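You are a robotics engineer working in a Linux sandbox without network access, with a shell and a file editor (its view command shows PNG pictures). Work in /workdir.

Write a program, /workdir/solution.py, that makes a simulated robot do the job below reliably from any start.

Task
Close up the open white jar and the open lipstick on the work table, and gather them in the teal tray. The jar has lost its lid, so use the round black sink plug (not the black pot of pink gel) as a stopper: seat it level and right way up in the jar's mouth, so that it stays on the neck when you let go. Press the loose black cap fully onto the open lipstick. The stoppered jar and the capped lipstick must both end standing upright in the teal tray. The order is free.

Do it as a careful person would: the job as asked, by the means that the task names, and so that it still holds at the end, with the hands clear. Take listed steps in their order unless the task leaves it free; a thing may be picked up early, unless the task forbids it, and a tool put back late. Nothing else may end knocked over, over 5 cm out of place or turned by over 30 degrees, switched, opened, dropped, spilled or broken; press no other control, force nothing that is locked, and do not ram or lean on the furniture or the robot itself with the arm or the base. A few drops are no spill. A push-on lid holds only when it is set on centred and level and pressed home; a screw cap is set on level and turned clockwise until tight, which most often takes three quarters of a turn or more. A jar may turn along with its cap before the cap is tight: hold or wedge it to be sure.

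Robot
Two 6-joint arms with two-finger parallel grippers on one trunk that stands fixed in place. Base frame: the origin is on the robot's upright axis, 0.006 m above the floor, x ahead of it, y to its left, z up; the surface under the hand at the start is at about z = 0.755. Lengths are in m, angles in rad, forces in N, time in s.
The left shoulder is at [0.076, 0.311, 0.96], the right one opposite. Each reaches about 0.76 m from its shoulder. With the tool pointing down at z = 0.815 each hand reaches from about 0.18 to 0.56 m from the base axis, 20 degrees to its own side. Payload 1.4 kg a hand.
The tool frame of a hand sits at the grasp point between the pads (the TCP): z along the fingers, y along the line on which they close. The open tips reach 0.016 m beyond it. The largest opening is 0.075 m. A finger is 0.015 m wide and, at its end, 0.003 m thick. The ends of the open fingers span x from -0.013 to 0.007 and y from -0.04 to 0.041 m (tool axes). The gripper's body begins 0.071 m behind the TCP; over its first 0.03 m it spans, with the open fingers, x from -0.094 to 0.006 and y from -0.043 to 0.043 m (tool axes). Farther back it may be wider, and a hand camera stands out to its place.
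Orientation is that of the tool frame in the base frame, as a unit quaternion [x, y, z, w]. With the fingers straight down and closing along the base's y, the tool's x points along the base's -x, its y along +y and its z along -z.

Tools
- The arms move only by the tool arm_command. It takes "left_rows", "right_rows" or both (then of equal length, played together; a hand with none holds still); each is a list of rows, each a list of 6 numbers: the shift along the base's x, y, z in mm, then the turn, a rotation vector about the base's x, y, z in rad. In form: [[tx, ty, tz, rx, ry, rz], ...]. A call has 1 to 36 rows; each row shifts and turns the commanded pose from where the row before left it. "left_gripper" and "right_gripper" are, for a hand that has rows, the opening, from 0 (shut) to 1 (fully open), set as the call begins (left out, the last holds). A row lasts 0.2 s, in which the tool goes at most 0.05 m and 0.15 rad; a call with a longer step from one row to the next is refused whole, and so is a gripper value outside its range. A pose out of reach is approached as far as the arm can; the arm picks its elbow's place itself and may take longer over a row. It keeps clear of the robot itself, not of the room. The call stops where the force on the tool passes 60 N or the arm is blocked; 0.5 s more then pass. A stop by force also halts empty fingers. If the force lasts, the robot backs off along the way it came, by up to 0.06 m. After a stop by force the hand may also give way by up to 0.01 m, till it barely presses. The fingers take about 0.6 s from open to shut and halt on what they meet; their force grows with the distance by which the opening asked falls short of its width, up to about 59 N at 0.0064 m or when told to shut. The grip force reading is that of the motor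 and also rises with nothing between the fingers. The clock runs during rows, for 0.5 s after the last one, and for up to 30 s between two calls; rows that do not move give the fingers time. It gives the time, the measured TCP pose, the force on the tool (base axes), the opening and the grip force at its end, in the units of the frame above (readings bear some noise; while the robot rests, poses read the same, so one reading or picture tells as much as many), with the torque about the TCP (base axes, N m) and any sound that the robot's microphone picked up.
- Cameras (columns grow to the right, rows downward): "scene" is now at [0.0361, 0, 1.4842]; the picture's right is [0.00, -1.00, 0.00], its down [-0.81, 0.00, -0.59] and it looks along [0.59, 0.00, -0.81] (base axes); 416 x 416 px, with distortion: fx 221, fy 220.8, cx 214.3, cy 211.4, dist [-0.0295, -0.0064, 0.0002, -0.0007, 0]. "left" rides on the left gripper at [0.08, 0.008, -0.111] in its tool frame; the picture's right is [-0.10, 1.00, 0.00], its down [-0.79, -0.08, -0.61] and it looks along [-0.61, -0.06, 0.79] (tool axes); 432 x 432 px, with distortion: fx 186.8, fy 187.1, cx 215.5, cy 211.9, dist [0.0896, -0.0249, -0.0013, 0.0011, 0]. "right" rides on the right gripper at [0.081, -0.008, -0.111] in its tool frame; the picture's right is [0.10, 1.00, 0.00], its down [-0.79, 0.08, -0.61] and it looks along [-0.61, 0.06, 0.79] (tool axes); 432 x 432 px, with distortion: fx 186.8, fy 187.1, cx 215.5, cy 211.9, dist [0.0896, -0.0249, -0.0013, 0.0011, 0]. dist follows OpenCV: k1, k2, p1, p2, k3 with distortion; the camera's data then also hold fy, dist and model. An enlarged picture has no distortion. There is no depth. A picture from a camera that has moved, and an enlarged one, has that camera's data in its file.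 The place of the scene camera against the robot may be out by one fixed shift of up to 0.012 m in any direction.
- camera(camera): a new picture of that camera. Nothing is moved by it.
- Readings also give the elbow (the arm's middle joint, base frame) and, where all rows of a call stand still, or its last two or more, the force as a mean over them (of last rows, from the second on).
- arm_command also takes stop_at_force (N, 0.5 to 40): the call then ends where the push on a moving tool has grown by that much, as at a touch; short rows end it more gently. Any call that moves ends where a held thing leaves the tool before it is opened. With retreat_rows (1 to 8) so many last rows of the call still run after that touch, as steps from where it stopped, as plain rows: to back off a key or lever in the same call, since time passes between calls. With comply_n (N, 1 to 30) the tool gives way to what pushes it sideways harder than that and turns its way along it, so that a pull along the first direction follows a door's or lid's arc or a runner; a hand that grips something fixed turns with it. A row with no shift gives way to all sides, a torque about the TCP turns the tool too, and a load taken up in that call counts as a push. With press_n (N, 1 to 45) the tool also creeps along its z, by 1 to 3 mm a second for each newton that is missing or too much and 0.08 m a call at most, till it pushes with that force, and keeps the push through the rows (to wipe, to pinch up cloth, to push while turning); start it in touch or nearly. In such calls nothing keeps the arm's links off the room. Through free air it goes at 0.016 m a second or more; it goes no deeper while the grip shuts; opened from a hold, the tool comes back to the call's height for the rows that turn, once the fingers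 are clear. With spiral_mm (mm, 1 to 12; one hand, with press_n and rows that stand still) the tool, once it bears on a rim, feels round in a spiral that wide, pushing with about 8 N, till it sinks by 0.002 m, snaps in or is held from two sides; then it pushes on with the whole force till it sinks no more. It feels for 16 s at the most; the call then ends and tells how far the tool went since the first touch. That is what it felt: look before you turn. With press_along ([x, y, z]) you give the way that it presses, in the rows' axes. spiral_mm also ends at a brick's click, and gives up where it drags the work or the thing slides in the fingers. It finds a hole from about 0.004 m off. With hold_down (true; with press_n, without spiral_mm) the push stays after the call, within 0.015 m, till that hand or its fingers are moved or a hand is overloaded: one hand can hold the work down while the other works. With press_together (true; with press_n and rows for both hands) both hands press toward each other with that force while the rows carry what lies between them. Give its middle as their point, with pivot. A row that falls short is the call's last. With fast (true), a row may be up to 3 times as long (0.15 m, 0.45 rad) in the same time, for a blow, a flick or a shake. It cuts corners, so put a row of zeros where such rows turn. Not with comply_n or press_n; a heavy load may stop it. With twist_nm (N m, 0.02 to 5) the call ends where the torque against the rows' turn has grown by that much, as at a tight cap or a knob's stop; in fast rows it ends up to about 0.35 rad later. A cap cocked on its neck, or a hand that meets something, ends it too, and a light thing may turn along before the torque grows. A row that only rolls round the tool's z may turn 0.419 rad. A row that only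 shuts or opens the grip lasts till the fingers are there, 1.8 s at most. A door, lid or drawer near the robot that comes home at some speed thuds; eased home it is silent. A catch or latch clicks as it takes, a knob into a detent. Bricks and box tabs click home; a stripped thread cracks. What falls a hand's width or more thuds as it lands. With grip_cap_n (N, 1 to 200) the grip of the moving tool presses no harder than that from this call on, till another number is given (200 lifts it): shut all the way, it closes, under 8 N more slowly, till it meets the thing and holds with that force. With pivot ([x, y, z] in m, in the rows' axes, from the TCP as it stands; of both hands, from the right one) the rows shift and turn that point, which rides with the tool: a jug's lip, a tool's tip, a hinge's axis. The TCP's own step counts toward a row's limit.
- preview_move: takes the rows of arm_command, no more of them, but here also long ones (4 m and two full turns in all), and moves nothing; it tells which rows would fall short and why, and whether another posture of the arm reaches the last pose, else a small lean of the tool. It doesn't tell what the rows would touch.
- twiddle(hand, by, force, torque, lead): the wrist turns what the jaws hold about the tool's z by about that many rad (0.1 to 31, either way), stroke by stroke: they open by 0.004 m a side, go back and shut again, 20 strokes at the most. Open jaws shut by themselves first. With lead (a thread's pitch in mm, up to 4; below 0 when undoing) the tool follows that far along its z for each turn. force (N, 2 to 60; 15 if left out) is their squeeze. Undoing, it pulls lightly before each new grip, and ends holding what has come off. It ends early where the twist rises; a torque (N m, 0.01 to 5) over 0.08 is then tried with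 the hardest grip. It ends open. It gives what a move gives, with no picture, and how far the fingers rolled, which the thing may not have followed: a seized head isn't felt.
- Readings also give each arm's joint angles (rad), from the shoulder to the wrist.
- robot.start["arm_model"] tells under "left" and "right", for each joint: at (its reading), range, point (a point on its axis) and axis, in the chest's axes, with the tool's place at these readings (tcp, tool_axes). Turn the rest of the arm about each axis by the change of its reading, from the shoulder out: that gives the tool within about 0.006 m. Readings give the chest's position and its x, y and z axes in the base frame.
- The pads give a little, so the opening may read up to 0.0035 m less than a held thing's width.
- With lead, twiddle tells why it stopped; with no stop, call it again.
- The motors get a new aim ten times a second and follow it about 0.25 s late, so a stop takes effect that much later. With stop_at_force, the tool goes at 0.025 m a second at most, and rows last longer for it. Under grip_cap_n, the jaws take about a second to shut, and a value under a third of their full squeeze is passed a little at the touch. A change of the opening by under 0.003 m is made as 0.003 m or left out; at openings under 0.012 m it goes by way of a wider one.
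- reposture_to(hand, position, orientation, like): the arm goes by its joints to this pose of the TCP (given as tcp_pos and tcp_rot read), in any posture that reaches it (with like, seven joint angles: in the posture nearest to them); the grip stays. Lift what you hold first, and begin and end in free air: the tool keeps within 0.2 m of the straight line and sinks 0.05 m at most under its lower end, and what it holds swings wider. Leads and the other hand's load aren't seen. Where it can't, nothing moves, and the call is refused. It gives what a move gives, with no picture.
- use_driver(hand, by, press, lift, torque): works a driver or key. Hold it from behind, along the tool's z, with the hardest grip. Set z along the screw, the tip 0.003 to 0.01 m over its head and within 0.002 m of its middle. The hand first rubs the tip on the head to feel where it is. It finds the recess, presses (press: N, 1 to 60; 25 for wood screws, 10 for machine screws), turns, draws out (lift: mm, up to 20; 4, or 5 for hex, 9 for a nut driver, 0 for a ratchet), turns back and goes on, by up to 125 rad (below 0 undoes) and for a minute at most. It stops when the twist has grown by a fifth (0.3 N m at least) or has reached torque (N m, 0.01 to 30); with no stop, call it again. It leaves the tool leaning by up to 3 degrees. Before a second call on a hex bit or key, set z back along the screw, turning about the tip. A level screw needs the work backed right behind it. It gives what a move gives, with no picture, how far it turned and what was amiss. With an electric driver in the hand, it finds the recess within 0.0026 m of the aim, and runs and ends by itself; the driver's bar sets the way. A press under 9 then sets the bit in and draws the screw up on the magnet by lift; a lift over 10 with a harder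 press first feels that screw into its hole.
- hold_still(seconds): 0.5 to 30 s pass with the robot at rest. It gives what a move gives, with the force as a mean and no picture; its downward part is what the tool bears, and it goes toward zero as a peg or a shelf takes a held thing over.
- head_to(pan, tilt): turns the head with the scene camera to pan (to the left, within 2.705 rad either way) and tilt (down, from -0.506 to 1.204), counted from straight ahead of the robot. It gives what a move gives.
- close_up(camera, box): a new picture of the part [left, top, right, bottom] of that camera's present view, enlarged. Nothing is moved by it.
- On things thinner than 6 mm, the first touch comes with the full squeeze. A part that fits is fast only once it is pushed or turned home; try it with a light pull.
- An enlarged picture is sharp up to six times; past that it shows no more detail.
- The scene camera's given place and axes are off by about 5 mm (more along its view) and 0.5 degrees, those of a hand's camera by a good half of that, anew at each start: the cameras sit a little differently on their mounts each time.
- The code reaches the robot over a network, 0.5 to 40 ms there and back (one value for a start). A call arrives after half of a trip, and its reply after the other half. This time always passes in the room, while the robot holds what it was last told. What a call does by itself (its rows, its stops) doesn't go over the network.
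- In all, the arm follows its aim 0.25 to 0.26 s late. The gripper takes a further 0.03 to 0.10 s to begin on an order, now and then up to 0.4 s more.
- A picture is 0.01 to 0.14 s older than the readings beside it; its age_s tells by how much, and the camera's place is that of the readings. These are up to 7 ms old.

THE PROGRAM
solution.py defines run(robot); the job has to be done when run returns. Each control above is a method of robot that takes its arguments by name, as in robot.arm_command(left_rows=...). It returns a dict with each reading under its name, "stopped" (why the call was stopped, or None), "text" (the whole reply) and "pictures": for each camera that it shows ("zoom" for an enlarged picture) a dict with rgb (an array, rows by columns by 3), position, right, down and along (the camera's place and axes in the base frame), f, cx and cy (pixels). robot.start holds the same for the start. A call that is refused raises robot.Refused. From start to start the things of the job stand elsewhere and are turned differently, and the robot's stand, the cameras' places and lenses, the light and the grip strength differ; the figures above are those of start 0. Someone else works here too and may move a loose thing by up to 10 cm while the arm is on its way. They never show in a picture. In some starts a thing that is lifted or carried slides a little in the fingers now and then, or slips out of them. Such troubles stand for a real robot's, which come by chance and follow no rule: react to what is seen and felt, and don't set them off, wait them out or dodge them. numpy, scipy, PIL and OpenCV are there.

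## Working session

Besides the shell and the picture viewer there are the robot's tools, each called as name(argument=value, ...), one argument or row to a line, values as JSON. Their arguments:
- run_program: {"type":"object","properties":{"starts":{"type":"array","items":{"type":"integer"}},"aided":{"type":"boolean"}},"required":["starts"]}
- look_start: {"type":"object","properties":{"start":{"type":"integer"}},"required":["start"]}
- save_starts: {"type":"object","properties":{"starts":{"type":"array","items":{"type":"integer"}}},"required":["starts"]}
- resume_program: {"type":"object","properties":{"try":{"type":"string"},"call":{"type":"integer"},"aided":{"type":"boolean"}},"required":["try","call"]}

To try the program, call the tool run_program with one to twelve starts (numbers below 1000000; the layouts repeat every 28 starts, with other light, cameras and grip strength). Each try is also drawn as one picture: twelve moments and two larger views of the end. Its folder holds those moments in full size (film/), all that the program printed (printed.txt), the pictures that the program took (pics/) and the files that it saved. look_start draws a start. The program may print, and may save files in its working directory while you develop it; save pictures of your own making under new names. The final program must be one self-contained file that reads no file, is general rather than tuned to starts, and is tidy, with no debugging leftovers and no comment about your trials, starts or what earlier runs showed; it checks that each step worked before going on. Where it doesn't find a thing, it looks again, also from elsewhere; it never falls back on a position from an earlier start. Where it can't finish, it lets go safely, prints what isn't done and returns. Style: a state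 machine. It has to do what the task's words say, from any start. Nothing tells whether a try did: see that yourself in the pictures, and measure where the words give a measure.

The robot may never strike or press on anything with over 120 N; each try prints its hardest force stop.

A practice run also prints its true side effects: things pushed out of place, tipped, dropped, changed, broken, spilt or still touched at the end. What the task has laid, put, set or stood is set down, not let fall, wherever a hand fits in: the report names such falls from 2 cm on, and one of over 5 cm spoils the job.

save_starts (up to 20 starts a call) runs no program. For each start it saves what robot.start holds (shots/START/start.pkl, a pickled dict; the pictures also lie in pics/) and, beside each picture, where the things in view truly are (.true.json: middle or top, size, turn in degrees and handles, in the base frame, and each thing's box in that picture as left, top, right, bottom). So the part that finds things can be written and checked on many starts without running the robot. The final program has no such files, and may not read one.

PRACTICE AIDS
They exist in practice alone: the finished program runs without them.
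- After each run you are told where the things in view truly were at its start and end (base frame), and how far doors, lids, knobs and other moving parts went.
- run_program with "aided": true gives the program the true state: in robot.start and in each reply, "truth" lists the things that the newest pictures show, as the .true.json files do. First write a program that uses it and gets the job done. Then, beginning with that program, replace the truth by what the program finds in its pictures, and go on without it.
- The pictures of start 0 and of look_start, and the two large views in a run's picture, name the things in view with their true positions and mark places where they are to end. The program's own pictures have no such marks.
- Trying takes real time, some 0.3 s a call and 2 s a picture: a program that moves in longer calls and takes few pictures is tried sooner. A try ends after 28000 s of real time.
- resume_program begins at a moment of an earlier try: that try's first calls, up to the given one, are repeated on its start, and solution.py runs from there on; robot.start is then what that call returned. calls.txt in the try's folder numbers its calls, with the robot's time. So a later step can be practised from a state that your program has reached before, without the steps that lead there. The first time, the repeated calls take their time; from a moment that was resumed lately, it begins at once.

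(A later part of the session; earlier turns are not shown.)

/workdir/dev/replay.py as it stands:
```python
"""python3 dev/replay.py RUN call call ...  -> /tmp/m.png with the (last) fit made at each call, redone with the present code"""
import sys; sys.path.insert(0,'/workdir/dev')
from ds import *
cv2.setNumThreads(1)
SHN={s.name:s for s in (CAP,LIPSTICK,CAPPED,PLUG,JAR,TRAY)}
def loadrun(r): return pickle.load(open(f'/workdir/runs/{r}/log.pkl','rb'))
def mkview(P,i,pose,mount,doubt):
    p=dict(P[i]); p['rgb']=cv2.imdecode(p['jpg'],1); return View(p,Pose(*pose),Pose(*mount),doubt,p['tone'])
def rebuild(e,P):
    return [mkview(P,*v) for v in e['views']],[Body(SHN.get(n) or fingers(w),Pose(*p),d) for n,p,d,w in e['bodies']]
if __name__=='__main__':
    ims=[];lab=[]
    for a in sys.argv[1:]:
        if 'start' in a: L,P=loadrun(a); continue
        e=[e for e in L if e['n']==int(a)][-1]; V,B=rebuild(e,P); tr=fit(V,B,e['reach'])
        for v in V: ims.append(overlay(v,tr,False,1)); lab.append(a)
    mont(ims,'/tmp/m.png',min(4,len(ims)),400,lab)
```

run_program(
  starts=[1,2,3,4,5,6,7,8],
  aided=true,
)

```text
start 1: the program ran to its end; ended at 47 s after 67 calls; force stops 0; side effects: tray lipstick/cap is still touched; picture: runs/015_start1/film.png
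truly, at the start (base frame, m): lipstick middle [0.478, 0.034, 0.788], turned 129.0 degrees; nail remover jar middle [0.481, -0.127, 0.795], turned 6.0 degrees; teal sorting tray top [0.324, -0.007, 0.758], turned -132.0 degrees; plug middle [0.304, -0.162, 0.768], turned -119.0 degrees; lipstick cap middle [0.427, 0.156, 0.777], turned 83.0 degrees; sorting tray middle [0.324, -0.007, 0.765], turned -132.0 degrees; used tip bar middle [0.56, 0.09, 0.764], turned 89.0 degrees; settled polish bottle middle [0.534, -0.219, 0.792], turned -97.0 degrees; settled polish bottle middle [0.539, -0.17, 0.792], turned -97.0 degrees; settled polish bottle middle [0.545, -0.12, 0.792], turned -97.0 degrees; bare tip bar middle [0.573, 0.204, 0.764], turned 83.0 degrees; used tip bar middle [0.604, 0.084, 0.764], turned 92.0 degrees; badge blank middle [0.537, -0.28, 0.759], turned -97.0 degrees; filled resin mould middle [0.566, -0.032, 0.762], turned 91.0 degrees; bare tip bar middle [0.618, 0.199, 0.764], turned 86.0 degrees; badge blank middle [0.528, -0.355, 0.759], turned -97.0 degrees
truly, at the end (base frame, m): lipstick middle [0.478, 0.034, 0.788], turned 129.0 degrees; nail remover jar middle [0.481, -0.127, 0.795], turned 6.0 degrees; teal sorting tray top [0.324, -0.007, 0.758], turned -132.0 degrees; plug middle [0.304, -0.162, 0.768], turned -119.0 degrees; lipstick cap middle [0.484, 0.037, 0.85], turned 39.0 degrees; used tip bar middle [0.56, 0.09, 0.764], turned 89.0 degrees; filled resin mould middle [0.566, -0.032, 0.762], turned 91.0 degrees; used tip bar middle [0.604, 0.084, 0.764], turned 92.0 degrees; sorting tray middle [0.324, -0.007, 0.765], turned -132.0 degrees; settled polish bottle middle [0.545, -0.12, 0.792], turned -97.0 degrees; electric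 nail file middle [0.654, -0.001, 0.767], turned 85.0 degrees; electric nail file switch middle [0.649, -0.062, 0.783], slid to 0.0 (shut 0.0, open 0.012); bare tip bar middle [0.573, 0.204, 0.764], turned 83.0 degrees; settled polish bottle middle [0.539, -0.17, 0.792], turned -97.0 degrees; bare tip bar middle [0.618, 0.199, 0.764], turned 86.0 degrees; gel brush middle [0.675, 0.187, 0.76], turned 87.0 degrees
truly, parts that move: remover tin lid turns from 0 (shut) to 105 (open) degrees: -0 at the start, -0 to -0 on the way, -0 at the end; electric nail file switch slides from 0 (shut) to 12 (open) mm: 0 at the start, 0 to 0 on the way, 0 at the end
[67] thread_cap: lost sight of the lipstick under the cap
cpu 5 {'lip': (478, 34, 788, 129, 0), 'jar': (481, -127, 795, 6, 0), 'plug': (304, -162, 768, -119, 0), 'tray': (324, -7, 765, -132, 0), 'cap': (484, 36, 851, 39, 11)}

start 2: the program ran to its end; ended at 47 s after 76 calls; force stops 0; side effects: tray lipstick/cap is still touched; picture: runs/015_start2/film.png
truly, at the start (base frame, m): lipstick middle [0.36, 0.157, 0.784], turned -19.0 degrees; nail remover jar middle [0.485, -0.045, 0.791], turned -9.0 degrees; teal sorting tray top [0.35, 0.028, 0.754], turned 6.0 degrees; plug middle [0.38, -0.12, 0.764], turned -36.0 degrees; lipstick cap middle [0.416, 0.192, 0.773], turned 97.0 degrees; sorting tray middle [0.35, 0.028, 0.761], turned 6.0 degrees; settled polish bottle middle [0.603, -0.097, 0.788], turned -83.0 degrees; settled polish bottle middle [0.609, -0.147, 0.788], turned -83.0 degrees; settled polish bottle middle [0.596, -0.048, 0.788], turned -83.0 degrees; used tip bar middle [0.561, 0.16, 0.76], turned 103.0 degrees; bare tip bar middle [0.547, 0.274, 0.76], turned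 97.0 degrees; badge blank middle [0.626, -0.205, 0.755], turned -83.0 degrees; used tip bar middle [0.606, 0.165, 0.76], turned 106.0 degrees; filled resin mould middle [0.595, 0.043, 0.758], turned 105.0 degrees; bare tip bar middle [0.592, 0.279, 0.76], turned 100.0 degrees; badge blank middle [0.635, -0.28, 0.755], turned -83.0 degrees
truly, at the end (base frame, m): lipstick middle [0.364, 0.155, 0.785], turned -19.0 degrees; nail remover jar middle [0.485, -0.045, 0.791], turned -9.0 degrees; teal sorting tray top [0.35, 0.028, 0.754], turned 6.0 degrees; plug middle [0.38, -0.12, 0.764], turned -36.0 degrees; lipstick cap middle [0.37, 0.152, 0.82], turned 67.0 degrees; sorting tray middle [0.35, 0.028, 0.761], turned 6.0 degrees; used tip bar middle [0.561, 0.16, 0.76], turned 103.0 degrees; bare tip bar middle [0.547, 0.274, 0.76], turned 97.0 degrees; used tip bar middle [0.606, 0.165, 0.76], turned 106.0 degrees; filled resin mould middle [0.595, 0.043, 0.758], turned 105.0 degrees; bare tip bar middle [0.592, 0.279, 0.76], turned 100.0 degrees; painted tip bar middle [0.533, 0.388, 0.76], turned 91.0 degrees; gel brush middle [0.65, 0.282, 0.756], turned 101.0 degrees; electric nail file middle [0.674, 0.094, 0.763], turned 99.0 degrees; painted tip bar middle [0.577, 0.393, 0.76], turned 94.0 degrees; electric nail file switch middle [0.684, 0.034, 0.779], slid to 0.0 (shut 0.0, open 0.012)
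truly, parts that move: electric nail file switch slides from 0 (shut) to 12 (open) mm: 0 at the start, 0 to 0 on the way, 0 at the end
[76] thread_cap: the cap does not go over the sleeve
cpu 5 {'lip': (364, 155, 785, -19, 10), 'jar': (485, -45, 791, -9, 0), 'plug': (380, -120, 764, -36, 0), 'tray': (350, 28, 761, 6, 0), 'cap': (370, 152, 820, 67, 13)}

start 3: the program ran to its end; ended at 240 s after 316 calls; force stops 0; side effects: none; picture: runs/015_start3/film.png
truly, at the start (base frame, m): lipstick middle [0.507, 0.194, 0.799], turned 12.0 degrees; nail remover jar middle [0.524, -0.029, 0.806], turned 176.0 degrees; teal sorting tray top [0.383, 0.082, 0.769], turned -61.0 degrees; plug middle [0.486, -0.111, 0.779], turned 3.0 degrees; lipstick cap middle [0.438, 0.231, 0.788], turned 96.0 degrees; sorting tray middle [0.383, 0.082, 0.776], turned -61.0 degrees; used tip bar middle [0.583, 0.196, 0.775], turned 102.0 degrees; bare tip bar middle [0.57, 0.311, 0.775], turned 96.0 degrees; used tip bar middle [0.628, 0.201, 0.775], turned 105.0 degrees; bare tip bar middle [0.615, 0.316, 0.775], turned 99.0 degrees; painted tip bar middle [0.557, 0.425, 0.775], turned 90.0 degrees; filled resin mould middle [0.616, 0.079, 0.773], turned 104.0 degrees; painted tip bar middle [0.602, 0.43, 0.775], turned 93.0 degrees; settled polish bottle middle [0.616, -0.011, 0.803], turned -84.0 degrees; settled polish bottle middle [0.622, -0.061, 0.803], turned -84.0 degrees; settled polish bottle middle [0.627, -0.111, 0.803], turned -84.0 degrees
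truly, at the end (base frame, m): lipstick middle [0.367, 0.113, 0.803], turned -44.0 degrees; nail remover jar middle [0.402, 0.055, 0.81], turned -179.0 degrees; teal sorting tray top [0.383, 0.082, 0.769], turned -61.0 degrees; plug middle [0.401, 0.053, 0.863], turned 17.0 degrees; painted tip bar middle [0.557, 0.425, 0.775], turned 90.0 degrees; lipstick cap middle [0.367, 0.113, 0.822], turned 44.0 degrees
truly, parts that move: electric nail file switch slides from 0 (shut) to 12 (open) mm: 0 at the start, 0 to 0 on the way, 0 at the end; remover tin lid turns from 0 (shut) to 105 (open) degrees: -0 at the start, -0 to -0 on the way, -0 at the end
[155] approach: the jar is not where it was
[306] survey: cannot find the capped lipstick
[316] survey: cannot find the capped lipstick
cpu 16 {'lip': (367, 113, 803, -44, 0), 'jar': (402, 55, 810, -179, 0), 'plug': (401, 53, 863, 17, 0), 'tray': (383, 82, 776, -61, 0), 'cap': (367, 113, 822, 44, 0)}

start 4: the program ran to its end; ended at 62 s after 113 calls; force stops 0; side effects: tray lipstick/cap is still touched; picture: runs/015_start4/film.png
truly, at the start (base frame, m): lipstick middle [0.511, 0.036, 0.789], turned -112.0 degrees; nail remover jar middle [0.467, -0.081, 0.796], turned -160.0 degrees; teal sorting tray top [0.31, -0.053, 0.76], turned -80.0 degrees; plug middle [0.434, -0.185, 0.77], turned -45.0 degrees; lipstick cap middle [0.426, 0.149, 0.778], turned 85.0 degrees; sorting tray middle [0.31, -0.053, 0.766], turned -80.0 degrees; used tip bar middle [0.561, 0.086, 0.765], turned 91.0 degrees; bare tip bar middle [0.572, 0.2, 0.765], turned 85.0 degrees; settled polish bottle middle [0.547, -0.174, 0.793], turned -95.0 degrees; settled polish bottle middle [0.551, -0.124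, 0.793], turned -95.0 degrees; settled polish bottle middle [0.542, -0.224, 0.793], turned -95.0 degrees; used tip bar middle [0.606, 0.082, 0.765], turned 94.0 degrees; filled resin mould middle [0.57, -0.036, 0.763], turned 93.0 degrees; bare tip bar middle [0.616, 0.196, 0.765], turned 88.0 degrees; badge blank middle [0.546, -0.284, 0.76], turned -95.0 degrees; painted tip bar middle [0.582, 0.315, 0.765], turned 79.0 degrees
truly, at the end (base frame, m): lipstick middle [0.509, 0.033, 0.79], turned -111.0 degrees; nail remover jar middle [0.467, -0.081, 0.796], turned -160.0 degrees; teal sorting tray top [0.31, -0.053, 0.76], turned -80.0 degrees; plug middle [0.434, -0.185, 0.77], turned -45.0 degrees; lipstick cap middle [0.507, 0.027, 0.844], turned 64.0 degrees; used tip bar middle [0.561, 0.086, 0.765], turned 91.0 degrees; filled resin mould middle [0.57, -0.036, 0.763], turned 93.0 degrees; used tip bar middle [0.606, 0.082, 0.765], turned 94.0 degrees; settled polish bottle middle [0.551, -0.124, 0.793], turned -95.0 degrees; settled polish bottle middle [0.547, -0.174, 0.793], turned -95.0 degrees; electric nail file middle [0.657, -0.003, 0.768], turned 87.0 degrees; electric nail file switch middle [0.654, -0.063, 0.785], slid to 0.0 (shut 0.0, open 0.012); settled polish bottle middle [0.542, -0.224, 0.793], turned -95.0 degrees; bare tip bar middle [0.572, 0.2, 0.765], turned 85.0 degrees; sorting tray middle [0.31, -0.053, 0.766], turned -80.0 degrees; bare tip bar middle [0.616, 0.196, 0.765], turned 88.0 degrees
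truly, parts that move: remover tin lid turns from 0 (shut) to 105 (open) degrees: -0 at the start, -0 to -0 on the way, -0 at the end; electric nail file switch slides from 0 (shut) to 12 (open) mm: 0 at the start, 0 to 0 on the way, 0 at the end
[113] thread_cap: the cap does not go over the sleeve
cpu 7 {'lip': (509, 33, 790, -111, 6), 'jar': (467, -81, 796, -160, 0), 'plug': (434, -185, 770, -45, 0), 'tray': (310, -53, 766, -80, 0), 'cap': (507, 27, 845, 64, 12)}

start 5: the program ran to its end; ended at 63 s after 129 calls; force stops 0; side effects: tray lipstick/cap is still touched; picture: runs/015_start5/film.png
truly, at the start (base frame, m): lipstick middle [0.486, 0.23, 0.8], turned -11.0 degrees; nail remover jar middle [0.459, -0.088, 0.807], turned -173.0 degrees; teal sorting tray top [0.337, -0.005, 0.771], turned 62.0 degrees; plug middle [0.379, -0.26, 0.781], turned -22.0 degrees; sorting tray middle [0.337, -0.005, 0.777], turned 62.0 degrees; lipstick cap middle [0.442, 0.162, 0.789], turned 85.0 degrees; settled polish bottle middle [0.568, -0.111, 0.804], turned -95.0 degrees; settled polish bottle middle [0.563, -0.16, 0.804], turned -95.0 degrees; filled resin mould middle [0.586, -0.022, 0.774], turned 93.0 degrees; badge blank middle [0.563, -0.271, 0.771], turned -95.0 degrees; painted tip bar middle [0.598, 0.328, 0.776], turned 79.0 degrees; used tip bar middle [0.577, 0.099, 0.776], turned 91.0 degrees
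truly, at the end (base frame, m): lipstick middle [0.493, 0.229, 0.802], turned -11.0 degrees; nail remover jar middle [0.459, -0.088, 0.807], turned -173.0 degrees; teal sorting tray top [0.337, -0.005, 0.771], turned 62.0 degrees; plug middle [0.379, -0.26, 0.781], turned -22.0 degrees; lipstick cap middle [0.486, 0.231, 0.85], turned 78.0 degrees; bare tip bar middle [0.588, 0.214, 0.776], turned 85.0 degrees; painted tip bar middle [0.598, 0.328, 0.776], turned 79.0 degrees; bare tip bar middle [0.632, 0.21, 0.776], turned 88.0 degrees; used tip bar middle [0.577, 0.099, 0.776], turned 91.0 degrees; sorting tray middle [0.337, -0.005, 0.777], turned 62.0 degrees; filled resin mould middle [0.586, -0.022, 0.774], turned 93.0 degrees; painted tip bar middle [0.643, 0.324, 0.776], turned 82.0 degrees; used tip bar middle [0.622, 0.095, 0.776], turned 94.0 degrees; settled polish bottle middle [0.568, -0.111, 0.804], turned -95.0 degrees; gel brush middle [0.69, 0.2, 0.773], turned 89.0 degrees; electric nail file middle [0.674, 0.011, 0.779], turned 87.0 degrees
[129] thread_cap: the cap does not go over the sleeve
cpu 7 {'lip': (493, 229, 802, -11, 13), 'jar': (459, -88, 807, -173, 0), 'plug': (379, -260, 781, -22, 0), 'tray': (337, -5, 777, 62, 0), 'cap': (486, 231, 850, 78, 7)}

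start 6: the program ran to its end; ended at 64 s after 119 calls; force stops 0; side effects: tray lipstick/cap is still touched; picture: runs/015_start6/film.png
truly, at the start (base frame, m): lipstick middle [0.384, 0.107, 0.801], turned 134.0 degrees; nail remover jar middle [0.478, -0.063, 0.808], turned -66.0 degrees; teal sorting tray top [0.336, -0.026, 0.771], turned -95.0 degrees; plug middle [0.406, -0.201, 0.782], turned 78.0 degrees; lipstick cap middle [0.454, 0.159, 0.79], turned 83.0 degrees; sorting tray middle [0.336, -0.026, 0.778], turned -95.0 degrees; used tip bar middle [0.588, 0.092, 0.777], turned 89.0 degrees; bare tip bar middle [0.601, 0.207, 0.777], turned 83.0 degrees; settled polish bottle middle [0.566, -0.167, 0.805], turned -97.0 degrees; settled polish bottle middle [0.572, -0.117, 0.805], turned -97.0 degrees; settled polish bottle middle [0.56, -0.217, 0.805], turned -97.0 degrees; used tip bar middle [0.632, 0.087, 0.777], turned 92.0 degrees; filled resin mould middle [0.593, -0.029, 0.775], turned 91.0 degrees; bare tip bar middle [0.646, 0.201, 0.777], turned 86.0 degrees; painted tip bar middle [0.615, 0.321, 0.777], turned 77.0 degrees; badge blank middle [0.563, -0.277, 0.772], turned -97.0 degrees
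truly, at the end (base frame, m): lipstick middle [0.379, 0.113, 0.802], turned 133.0 degrees; nail remover jar middle [0.478, -0.063, 0.808], turned -66.0 degrees; teal sorting tray top [0.336, -0.026, 0.771], turned -95.0 degrees; plug middle [0.406, -0.201, 0.782], turned 78.0 degrees; lipstick cap middle [0.377, 0.116, 0.834], turned 45.0 degrees; sorting tray middle [0.336, -0.026, 0.778], turned -95.0 degrees; used tip bar middle [0.588, 0.092, 0.777], turned 89.0 degrees; bare tip bar middle [0.601, 0.207, 0.777], turned 83.0 degrees; used tip bar middle [0.632, 0.087, 0.777], turned 92.0 degrees; filled resin mould middle [0.593, -0.029, 0.775], turned 91.0 degrees; bare tip bar middle [0.646, 0.201, 0.777], turned 86.0 degrees; settled polish bottle middle [0.572, -0.117, 0.805], turned -97.0 degrees; painted tip bar middle [0.615, 0.321, 0.777], turned 77.0 degrees; electric nail file middle [0.682, 0.001, 0.78], turned 85.0 degrees; gel brush middle [0.703, 0.19, 0.773], turned 87.0 degrees; settled polish bottle middle [0.566, -0.167, 0.805], turned -97.0 degrees
truly, parts that move: electric nail file switch slides from 0 (shut) to 12 (open) mm: 0 at the start, 0 to 0 on the way, 0 at the end
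[119] thread_cap: the cap does not go over the sleeve
cpu 7 {'lip': (379, 113, 802, 133, 12), 'jar': (478, -63, 808, -66, 0), 'plug': (406, -201, 782, 78, 0), 'tray': (336, -26, 778, -95, 0), 'cap': (377, 116, 834, 45, 2)}

start 7: the program ran to its end; ended at 221 s after 269 calls; force stops 0; side effects: tray lipstick/cap is still touched; picture: runs/015_start7/film.png
truly, at the start (base frame, m): lipstick middle [0.39, 0.167, 0.79], turned 145.0 degrees; nail remover jar middle [0.526, -0.107, 0.797], turned -90.0 degrees; teal sorting tray top [0.39, 0.007, 0.76], turned 96.0 degrees; plug middle [0.411, -0.204, 0.77], turned 16.0 degrees; sorting tray middle [0.39, 0.007, 0.767], turned 96.0 degrees; painted tip bar middle [0.556, 0.365, 0.766], turned 88.0 degrees; lipstick cap middle [0.43, 0.175, 0.779], turned 94.0 degrees; settled polish bottle middle [0.602, -0.123, 0.794], turned -86.0 degrees; settled polish bottle middle [0.606, -0.173, 0.794], turned -86.0 degrees; settled polish bottle middle [0.598, -0.073, 0.794], turned -86.0 degrees; painted tip bar middle [0.601, 0.368, 0.766], turned 91.0 degrees; bare tip bar middle [0.564, 0.25, 0.766], turned 94.0 degrees; badge blank middle [0.62, -0.232, 0.761], turned -86.0 degrees; filled resin mould middle [0.602, 0.017, 0.764], turned 102.0 degrees; badge blank middle [0.625, -0.307, 0.761], turned -86.0 degrees
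truly, at the end (base frame, m): lipstick middle [0.414, 0.033, 0.796], turned 104.0 degrees; nail remover jar middle [0.404, -0.015, 0.801], turned -87.0 degrees; teal sorting tray top [0.395, 0.006, 0.76], turned 95.0 degrees; plug middle [0.401, -0.016, 0.854], turned 35.0 degrees; lipstick cap middle [0.407, 0.035, 0.814], turned 22.0 degrees; sorting tray middle [0.395, 0.006, 0.767], turned 95.0 degrees; used tip bar middle [0.573, 0.136, 0.766], turned 100.0 degrees; filled resin mould middle [0.602, 0.017, 0.764], turned 102.0 degrees; settled polish bottle middle [0.598, -0.073, 0.794], turned -86.0 degrees; used tip bar middle [0.618, 0.139, 0.766], turned 103.0 degrees; settled polish bottle middle [0.602, -0.123, 0.794], turned -86.0 degrees; bare tip bar middle [0.564, 0.25, 0.766], turned 94.0 degrees; electric nail file middle [0.683, 0.064, 0.769], turned 96.0 degrees; electric nail file switch middle [0.689, 0.004, 0.785], slid to 0.0 (shut 0.0, open 0.012); settled polish bottle middle [0.606, -0.173, 0.794], turned -86.0 degrees; bare tip bar middle [0.609, 0.253, 0.766], turned 97.0 degrees
truly, parts that move: electric nail file switch slides from 0 (shut) to 12 (open) mm: 0 at the start, 0 to 0 on the way, 0 at the end; remover tin lid turns from 0 (shut) to 105 (open) degrees: -0 at the start, -0 to -0 on the way, -0 at the end
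[269] set_down: the left arm was stopped: stopped in row 1 (left hand): the arm was blocked; the commanded pose is now the measured one
cpu 11 {'lip': (414, 33, 796, 104, 24), 'jar': (404, -15, 801, -87, 0), 'plug': (401, -16, 854, 35, 0), 'tray': (395, 6, 767, 95, 0), 'cap': (407, 35, 814, 22, 24)}

start 8: the program ran to its end; ended at 255 s after 338 calls; force stops 0; side effects: none; picture: runs/015_start8/film.png
truly, at the start (base frame, m): lipstick middle [0.506, 0.049, 0.793], turned -146.0 degrees; nail remover jar middle [0.442, -0.135, 0.8], turned -35.0 degrees; teal sorting tray top [0.365, 0.027, 0.764], turned -72.0 degrees; plug middle [0.34, -0.158, 0.774], turned 179.0 degrees; sorting tray middle [0.365, 0.027, 0.77], turned -72.0 degrees; settled polish bottle middle [0.578, -0.199, 0.797], turned -95.0 degrees; settled polish bottle middle [0.583, -0.149, 0.797], turned -95.0 degrees; settled polish bottle middle [0.587, -0.1, 0.797], turned -95.0 degrees; badge blank middle [0.583, -0.26, 0.764], turned -95.0 degrees; filled resin mould middle [0.605, -0.011, 0.767], turned 93.0 degrees; lipstick cap middle [0.461, 0.173, 0.782], turned 85.0 degrees; badge blank middle [0.569, -0.409, 0.764], turned -95.0 degrees; remover tin lid middle [0.679, -0.188, 0.784], turned to -0.0 degrees (shut 0.0, open 105.0); polish remover tin middle [0.68, -0.188, 0.77], turned -95.0 degrees; painted tip bar middle [0.617, 0.34, 0.769], turned 79.0 degrees
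truly, at the end (base frame, m): lipstick middle [0.358, 0.062, 0.797], turned -145.0 degrees; nail remover jar middle [0.38, 0.008, 0.804], turned -22.0 degrees; teal sorting tray top [0.365, 0.027, 0.764], turned -72.0 degrees; plug middle [0.378, 0.006, 0.858], turned -164.0 degrees; silver ring middle [0.56, -0.509, 0.764], turned 85.0 degrees; badge blank middle [0.569, -0.409, 0.764], turned -95.0 degrees; silver bangle middle [0.554, -0.584, 0.766], turned 85.0 degrees; badge blank middle [0.576, -0.335, 0.764], turned -95.0 degrees; steel cuff middle [0.547, -0.658, 0.77], turned 85.0 degrees
truly, parts that move: remover tin lid turns from 0 (shut) to 105 (open) degrees: -0 at the start, -0 to -0 on the way, -0 at the end; electric nail file switch slides from 0 (shut) to 12 (open) mm: 0 at the start, 0 to 0 on the way, 0 at the end
[318] survey: cannot find the capped lipstick
[328] survey: cannot find the capped lipstick
[338] survey: cannot find the capped lipstick
cpu 15 {'lip': (358, 62, 797, -145, 0), 'jar': (380, 8, 804, -22, 0), 'plug': (378, 6, 858, -164, 0), 'tray': (365, 27, 770, -72, 0), 'cap': (358, 62, 817, 34, 0)}
```

```bash
cd /workdir && cat > n.sh <<'EOF'
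#!/bin/sh
# n.sh RUN from to [grep pattern]
awk -v a=$2 -v b=$3 '$1>=a && $1<=b' /workdir/runs/$1/notes.txt | grep -E "${4:-.}" | sed 's/  */ /g; s/\[ /[/g; s/array//' | cut -c1-150
EOF
chmod +x n.sh; ./n.sh 015_start1 25 67; export OMP_NUM_THREADS=1; for s in 2 4 5 6; do echo; echo S$s; ./n.sh 015_start$s 25 55 'load|true|pair|sight' | head -14; done
```

```text
 29 sight left lipsti m0.79 s0.75 err [1.4 -3. 10. 3.4 4.2 -0.6] d [-0. 0.5 -0.3 0.1 0.1 -0.1]
 29 == approach over 23.70
 30 true cap 427 156 777 y84 t0
 32 load lipsti m0.79 s0.67 w 19.20 d [-7.3 -0.8 5.4 -3.2 -5.5 -2.1] tilt 5.87
 32 == take over 27.50
 33 true cap 424 157 858 y84 t1
 34 true cap 427 156 864 y84 t0
 35 true cap 480 41 873 y36 t6
 36 load lipsti m0.64 s0.59 w 19.20 d [-2.8 0.5 0.5 -2.3 -5.9 0.6] tilt 6.75
 37 sight left open l m0.82 s0.99 err [1.5 -0.1 3.7 2.9 0.1 -1.2] d [0.1 3. -6.3 -0.4 -4.1 -0.7]
 38 true cap 477 35 871 y35 t15
 38 == carry over 34.50
 39 true cap 478 34 871 y35 t15
 41 sight right open l m0.83 s0.93 err [-1.2 -20.3 -5.5 -3.2 1.4 -0. ] d [-1.2 -20.3 -5.5 -3.2 1.4 -0. ]
 43 pair open l m0.78 s0.97 lipsti m0.67 s0.66 d [0.4 -0.1 -1.1 0.4 -1.3 0.4]
 44 true cap 478 36 866 y36 t17
 44 thread 87.60 [0.4 1.9] tilt 0.00 1.80 down 6.00 ex 0.00
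 46 pair open l m0.79 s0.98 lipsti m0.66 s0.69 d [0.4 -0. -1. 0.4 -1. 0.1]
 47 true cap 479 34 859 y37 t18
 47 thread 83.06 [-0.1 -0.7] tilt 0.00 1.19 down 6.00 ex 0.00
 48 true cap 478 34 859 y37 t18
 49 pair open l m0.80 s0.91 lipsti m0.67 s0.67 d [0.3 -0.1 -1.1 0.6 -1.4 0.4]
 50 true cap 475 32 851 y37 t20
 50 thread 78.36 [0.9 -0.9] tilt 0.00 2.79 down 6.00 ex 0.00
 51 true cap 475 32 850 y37 t20
 52 true cap 474 32 850 y37 t21
 52 pair open l m0.78 s0.87 lipsti m0.67 s0.70 d [0.2 -0.1 -0.7 0.7 -0.5 -0. ]
 53 true cap 476 31 845 y37 t20
 53 thread 72.85 [5.5 0.1] tilt 0.00 1.24 down 1.55 ex 0.00
 55 pair open l m0.80 s0.85 lipsti m0.68 s0.72 d [0.2 -0. -0.5 0.1 -0.4 0.2]
 56 true lip 478 34 788 y129 t1 | cap 477 31 845 y37 t20
 56 thread 67.65 [4.3 2.1] tilt 0.00 1.03 down 0.00 ex 0.00
 58 pair open l m0.79 s0.79 lipsti m0.69 s0.72 d [0.1 0. -0.3 0.1 -0.4 0.1]
 59 true lip 478 34 788 y129 t0 | cap 482 33 851 y37 t19
 59 thread 68.25 [3.1 2.2] tilt 0.45 0.53 down 0.00 ex 6.30
 61 pair open l m0.80 s0.91 lipsti m0.69 s0.75 d [0.3 -0. -1. 0.6 -1.1 0.1]
 62 true lip 475 37 789 y129 t7 | cap 478 36 835 y37 t21
 62 thread 73.18 [-3.3 1.3] tilt 0.65 2.00 down 0.00 ex 0.00
 64 pair open l m0.71 s0.98 lipsti m0.69 s0.80 d [0.2 -0.1 -0.4 -0.1 -0.2 0.3]
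 65 true lip 478 34 788 y129 t0 | cap 486 35 853 y39 t10
 65 thread 58.11 [-2.8 2.7] tilt 0.00 7.49 down 0.00 ex 0.00
 66 true cap 485 36 852 y39 t10
 67 true cap 484 36 851 y39 t11
 67 sight_pair FAILED open l m0.44 s0.28 lipsti m0.68 s0.73
 67 thread_cap FAILED open l m0.44 s0.28 lipsti m0.68 s0.73
 67 PRINT thread_cap: lost sight of the lipstick under the cap
 67 == recover over 47.10

S2
 26 sight left lipsti m0.80 s0.74 err [4.5 0.6 23.9 -3.1 -0.8 -2.3] d [0.2 -0.6 7.4 0. 0.3 -2.6]
 28 sight left lipsti m0.74 s0.76 err [4.3 1.1 23.2 -3.2 -0.8 -4.2] d [-0.2 0.5 -0.7 -0.1 0.1 -2. ]
 29 true cap 416 193 773 y98 t0
 31 load lipsti m0.75 s0.80 w 19.20 d [-7.8 0.7 7. -3.1 -3.1 -1.9] tilt 3.82
 32 true cap 411 194 850 y98 t1
 33 true cap 415 193 861 y98 t0
 34 true cap 354 161 867 y70 t2
 35 load lipsti m0.90 s0.78 w 19.20 d [-3.1 1.6 2.3 -1.5 -2.6 1.5] tilt 5.25
 36 sight left open l m0.79 s0.98 err [-1.8 1.7 18.5 -3.3 -4.5 0.1] d [-6.1 0.6 -4.7 -0.1 -3.7 4.3]
 37 true cap 352 159 864 y65 t10
 40 sight right open l m0.85 s0.94 err [4. -4. 0.5 -0.4 -0.5 3. ] d [4. -4. 0.5 -0.4 -0.5 3. ]
 42 pair open l m0.79 s0.87 lipsti m0.79 s0.78 d [-0.2 -0.1 0.1 0.1 -0.8 0.1]
 43 true cap 355 159 858 y66 t11
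 45 pair open l m0.78 s0.87 lipsti m0.81 s0.74 d [0.1 -0. -0.5 -0.1 -1.1 0.2]

S4
 26 sight left lipsti m0.78 s0.75 err [-11.1 3.6 1.3 3.3 7. -1.5] d [0.5 0. -0.3 0. 0.1 -0.3]
 27 true cap 426 150 779 y85 t0
 29 load lipsti m0.82 s0.74 w 19.20 d [-8.1 0.8 6.7 -2.6 -4.1 -2.4] tilt 4.39
 30 true cap 422 152 856 y85 t1
 31 true cap 426 151 868 y85 t0
 32 true cap 509 46 877 y69 t4
 33 load lipsti m0.92 s0.62 w 19.00 d [-3.8 1.2 3.2 -1.4 -3. 0.7] tilt 3.83
 34 sight left open l m0.86 s0.88 err [-19.6 10.2 -1. 3.1 2.6 3.6] d [-8.5 6.6 -2.3 -0.3 -4.4 5. ]
 35 true cap 503 38 872 y64 t12
 38 sight right open l m0.69 s0.83 err [-8.7 -11.3 -2.8 -0.5 -1.5 3. ] d [-8.7 -11.3 -2.8 -0.5 -1.5 3. ]
 40 pair open l m0.81 s0.89 lipsti m0.90 s0.72 d [-0.3 -0.1 0.3 0.8 -0.4 0.5]
 41 true cap 504 38 863 y64 t11
 42 true cap 504 38 862 y64 t11
 43 true cap 503 39 862 y64 t11

S5
 25 true cap 442 164 790 y85 t0
 27 load lipsti m0.90 s0.72 w 19.00 d [-8.7 0.3 8.3 -1.5 -2.1 -1.1] tilt 2.34
 28 true cap 438 165 868 y85 t2
 29 true cap 441 164 878 y85 t0
 30 true cap 479 228 887 y78 t2
 31 true cap 478 228 887 y78 t2
 31 load lipsti m0.90 s0.78 w 19.00 d [-3.4 0.7 2.4 -1.6 -3.5 -0.2] tilt 5.07
 32 true cap 479 228 887 y78 t2
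 32 sight left open l m0.84 s0.99 err [-3.5 -9.7 -6.4 0.6 0.2 0.7] d [-4.3 -2. -5.1 -1.1 -3.1 0. ]
 33 true cap 478 233 883 y77 t9
 36 sight right open l m0.85 s0.99 err [2.9 -34.2 -21. -1. -0.3 3.2] d [2.9 -34.2 -21. -1. -0.3 3.2]
 38 pair open l m0.81 s0.93 lipsti m0.92 s0.77 d [-0.2 -0.1 0.5 0.1 -0.2 -0.2]
 39 true cap 478 234 881 y77 t9
 41 pair open l m0.82 s0.95 lipsti m0.91 s0.85 d [-0. 0. -0. -0. -0.1 0. ]

S6
 29 sight left lipsti m0.81 s0.93 err [-5.4 -2.1 -7.9 1. -1.7 1. ] d [0.4 1.6 -0.7 0. 0.5 0.2]
 32 sight left lipsti m0.77 s0.91 err [-5.1 -2.1 -8.1 1.2 -1.1 1.1] d [0.3 0. -0.2 0.2 0.6 0.1]
 33 true cap 454 158 790 y83 t0
 35 load lipsti m0.92 s0.92 w 19.00 d [1.4 -0.4 -0.2 -0.4 4.2 -0.2] tilt 4.22
 36 true cap 451 158 871 y83 t1
 37 true cap 389 108 879 y42 t3
 38 load lipsti m0.93 s1.00 w 19.00 d [-2.7 -0.2 1. 0.6 -6.3 -0. ] tilt 5.79
 39 sight left open l m0.81 s0.90 err [-7.8 2.2 -4.9 1.2 -1.3 -0.2] d [-2.7 4.3 3.2 0. -0.2 -1.3]
 40 true cap 385 103 875 y42 t1
 41 true cap 387 101 871 y43 t2
 44 sight right open l m0.81 s0.94 err [-22.1 -17.9 -27.1 1.2 -2.5 -5.6] d [-22.1 -17.9 -27.1 1.2 -2.5 -5.6]
 46 pair open l m0.77 s0.97 lipsti m0.95 s1.00 d [-0.1 -0.1 0.7 0. 1.2 0.7]
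 47 true cap 383 104 860 y44 t1
 49 pair open l m0.77 s0.96 lipsti m0.95 s1.00 d [-0.1 -0. 0.1 0.1 0.2 0.2]
```

```bash
cd /workdir && export OMP_NUM_THREADS=1; ./n.sh 015_start1 13 30 'sight|ERR'; ./n.sh 015_start5 13 30 'sight|ERR';  python3 dev/replay.py 015_start1 18 29 32 36 015_start2 26 31 015_start5 27 31 015_start6 35 38 015_start4 26 29
```

```text
 13 ERRAND lipstick cap left [(-6, 22, 69), (-52, 22, 51)]
 18 sight left lipsti m0.88 s0.88 err [-0.5 -1.5 5.1 2.6 -0.4 0.4] d [-0.5 -1.5 5.1 2.6 -0.4 0.4]
 20 sight left lipsti m0.84 s0.99 err [2.6 -3.8 4.4 3.2 3.7 0. ] d [3.1 -2.3 -0.7 0.6 4.1 -0.3]
 22 sight left lipsti m0.81 s0.68 err [1.9 -3.4 11.8 3.3 3.8 -0.9] d [-0.7 0.4 7.4 0.1 0.1 -0.9]
 24 sight left lipsti m0.77 s0.76 err [1.4 -3.5 10.3 3.3 4.1 -0.5] d [-0.6 -0.1 -1.5 -0. 0.3 0.4]
 29 sight left lipsti m0.79 s0.75 err [1.4 -3. 10. 3.4 4.2 -0.6] d [-0. 0.5 -0.3 0.1 0.1 -0.1]
 13 ERRAND lipstick cap left [(-5, 22, 30), (-10, 22, 99)]
 18 sight left lipsti m0.88 s0.87 err [-2.2 -6.5 -6.7 1. -1.2 0.4] d [-2.2 -6.5 -6.7 1. -1.2 0.4]
 20 sight left lipsti m0.89 s0.98 err [1.7 -8.5 -7.5 1.6 3.2 0.1] d [3.9 -2. -0.8 0.6 4.4 -0.3]
 22 sight left lipsti m0.85 s0.71 err [0.5 -8.1 -0. 1.7 3.4 0.1] d [-1.2 0.4 7.5 0.1 0.2 0. ]
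 24 sight left lipsti m0.84 s0.75 err [0.8 -7.7 -1.3 1.7 3.3 0.6] d [0.3 0.3 -1.3 -0. -0.1 0.5]
```

View /tmp/m.png

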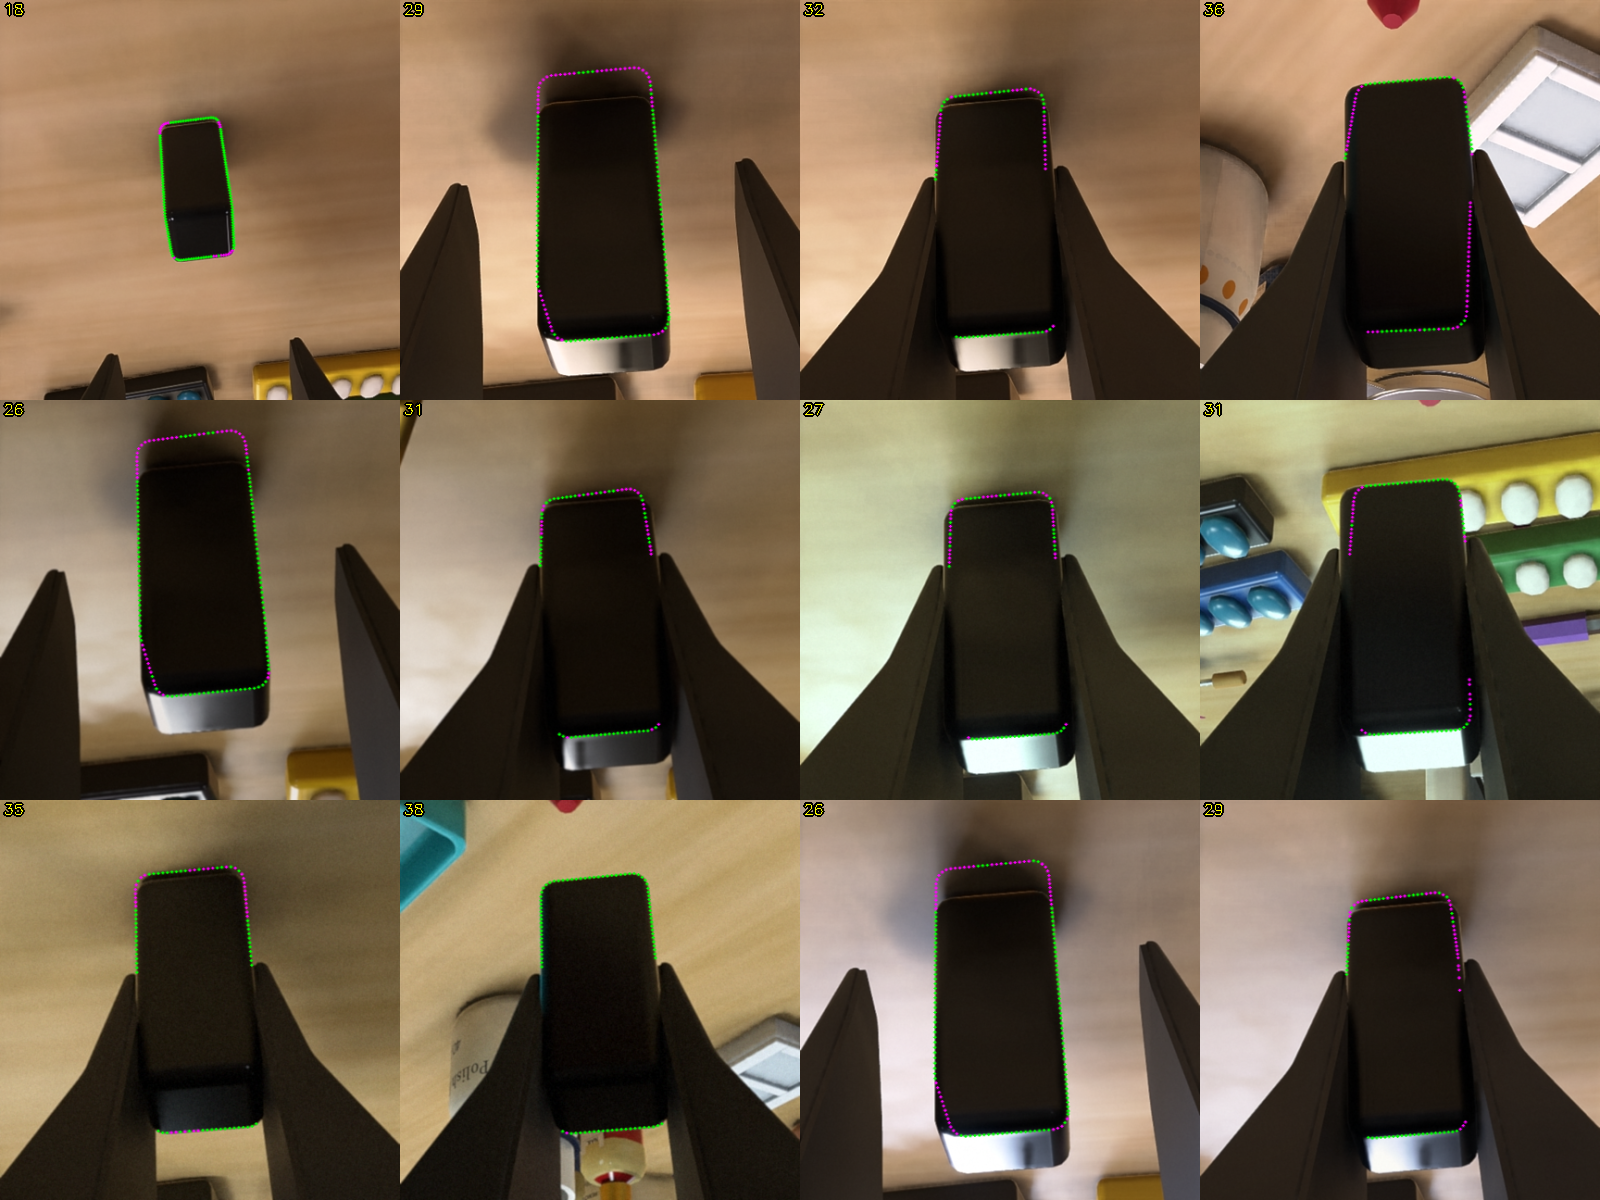

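```bash
cd /workdir && export OMP_NUM_THREADS=1; ./n.sh 015_start6 46 119 'thread|true' | awk '/true/{t=$0} /thread/{print $0 " <" t}' | cut -c1-140; echo; ./n.sh 015_start7 215 269 'ERR|sight|load|rest' ; ./n.sh 015_start3 145 160; ./n.sh 015_start3 290 306 confirm;  ./n.sh 015_start8 305 318 confirm
```

```text
 47 thread 81.17 [-2.3 5.1] tilt 0.00 2.36 down 6.00 ex 0.00 < 47 true cap 383 104 860 y44 t1
 50 thread 69.55 [1.1 2.4] tilt 0.00 1.25 down 6.00 ex 0.00 < 50 true cap 384 106 855 y45 t0
 53 thread 65.25 [-0.1 1.5] tilt 0.29 0.61 down 6.00 ex 1.10 < 53 true cap 382 106 851 y45 t0
 56 thread 61.09 [1.2 0.5] tilt 0.29 0.73 down 6.00 ex 6.20 < 56 true cap 386 107 850 y45 t1
 59 thread 60.53 [-2.9 0.6] tilt 0.17 1.65 down 0.00 ex 3.80 < 59 true cap 384 108 847 y45 t1
 62 thread 57.89 [-0.3 -0.9] tilt 0.54 1.44 down 6.00 ex 6.40 < 62 true cap 384 108 844 y45 t1
 65 thread 54.97 [-0.9 -0.5] tilt 0.55 1.89 down 0.00 ex 5.90 < 65 true cap 384 108 843 y45 t1
 68 thread 54.26 [-0.4 -0.9] tilt 0.66 2.03 down 5.06 ex 7.76 < 68 true cap 385 107 840 y45 t2
 71 thread 51.53 [-1.7 -0.1] tilt 0.80 2.40 down 0.00 ex 6.46 < 71 true cap 383 108 839 y45 t1
 74 thread 50.15 [-0.1 -1.2] tilt 1.01 2.39 down 0.00 ex 6.16 < 71 true cap 383 108 839 y45 t1
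 77 thread 50.18 [0. -1.1] tilt 1.36 2.61 down 0.00 ex 6.16 < 71 true cap 383 108 839 y45 t1
 80 thread 50.22 [0.5 -0.4] tilt 1.49 2.81 down 0.00 ex 5.96 < 80 true cap 383 107 838 y45 t1
 83 thread 49.99 [0.6 0.4] tilt 1.51 2.84 down 3.79 ex 7.45 < 83 true cap 384 106 836 y45 t2
 86 thread 47.87 [-0.6 1.2] tilt 1.58 3.08 down 0.00 ex 7.55 < 83 true cap 384 106 836 y45 t2
 89 thread 47.91 [-0.6 1.2] tilt 1.63 3.18 down 0.00 ex 7.45 < 83 true cap 384 106 836 y45 t2
 92 thread 47.96 [-0.6 1.3] tilt 1.70 3.27 down 0.00 ex 7.45 < 83 true cap 384 106 836 y45 t2
 95 thread 48.06 [-0.7 1.3] tilt 1.78 3.58 down 0.00 ex 7.55 < 83 true cap 384 106 836 y45 t2
 98 thread 48.06 [-0.7 1.3] tilt 1.84 3.91 down 0.00 ex 7.65 < 83 true cap 384 106 836 y45 t2
101 thread 48.16 [-0.7 1.3] tilt 1.79 4.09 down 0.00 ex 7.75 < 83 true cap 384 106 836 y45 t2
104 thread 48.14 [-0.7 1.2] tilt 2.06 4.17 down 0.00 ex 7.65 <104 true lip 384 107 801 y134 t1 | cap 383 107 836 y45 t3
107 thread 48.18 [-0.8 1.1] tilt 2.53 4.66 down 0.00 ex 7.75 <107 true lip 383 108 801 y134 t2 | cap 382 108 837 y45 t3
110 thread 48.12 [-0.7 1.1] tilt 4.28 4.62 down 0.00 ex 7.55 <110 true lip 382 109 802 y134 t5 | cap 381 109 837 y45 t3
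113 thread 47.22 [-0.8 0.9] tilt 5.86 4.16 down 0.00 ex 7.55 <113 true lip 381 110 802 y134 t7 | cap 380 111 836 y45 t3
116 thread 47.26 [-0.6 0.8] tilt 7.70 4.32 down 0.00 ex 7.45 <116 true lip 380 110 802 y134 t8 | cap 379 112 836 y45 t3
119 thread 47.21 [-0.5 0.6] tilt 9.18 4.48 down 0.00 ex 5.05 <119 true lip 379 113 802 y133 t12 | cap 377 116 834 y45 t2
119 thread_cap FAILED open l m0.95 s1.00 lipsti m0.97 s1.00 <119 true lip 379 113 802 y133 t12 | cap 377 116 834 y45 t2
119 PRINT thread_cap: the cap does not go over the sleeve <119 true lip 379 113 802 y133 t12 | cap 377 116 834 y45 t2

215 sight left tray m0.93 s0.93 err [1.9 19.4 3.8 -0.7 -0.8 2. ] d [0. -0.3 -0.2 0.2 -0.1 0. ]
220 load capped m0.16 s0.61 w 19.20 d [-4.3 -0. -1.7 -0.1 -3.8 -0. ] tilt 5.61
221 sight left tray m0.89 s0.90 err [1.3 17.7 5.6 -1.1 -0.8 1.7] d [-0.6 -1.7 1.8 -0.4 -0. -0.2]
226 sight left tray m0.86 s0.90 err [3.5 15.2 14.3 -2. -1.8 2. ] d [2.2 -2.6 8.7 -0.9 -0.9 0.3]
148 confirm tray m0.96 s0.83 (([386.8, 74.7, 760. ]), 120, 0)
149 confirm jar m0.66 s0.98 (([527. , -34.3, 760. ]), 0, 0)
150 confirm plug m0.92 s0.96 (([491. , -116.9, 760. ]), 0, 0)
151 confirm capped m0.72 s0.77 (([514.8, 186.1, 760. ]), 12, 0)
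151 == survey over 93.30
151 ERRAND jar left [(-30, 36, 44), (-30, 36, 97)]
154 true jar 515 42 806 y176 t0
155 sight FAILED jar m0.10 s0.26
155 approach FAILED jar m0.10 s0.26
155 PRINT approach: the jar is not where it was
155 == recover over 103.70
158 == let_go over 107.80
160 confirm tray m0.96 s0.84 (([386.8, 74.7, 760. ]), 120, 0)
300 confirm tray m0.94 s0.81 (([386.9, 74.8, 760. ]), 120, 0)
301 confirm jar m0.75 s0.98 (([404.8, 47.7, 763.5]), 0, 0)
302 confirm plug m0.78 s0.91 (([404.6, 46.8, 843.9]), 15, 0)
303 confirm capped m0.02 s0.47 None
312 confirm tray m0.94 s0.98 (([362.8, 30.2, 760. ]), 108, 0)
313 confirm jar m0.69 s0.94 (([376.1, 11.8, 763.5]), 18, 0)
314 confirm plug m0.77 s0.98 (([375.3, 9.5, 843.9]), 18, 0)
315 confirm capped m0.01 s0.65 None
```

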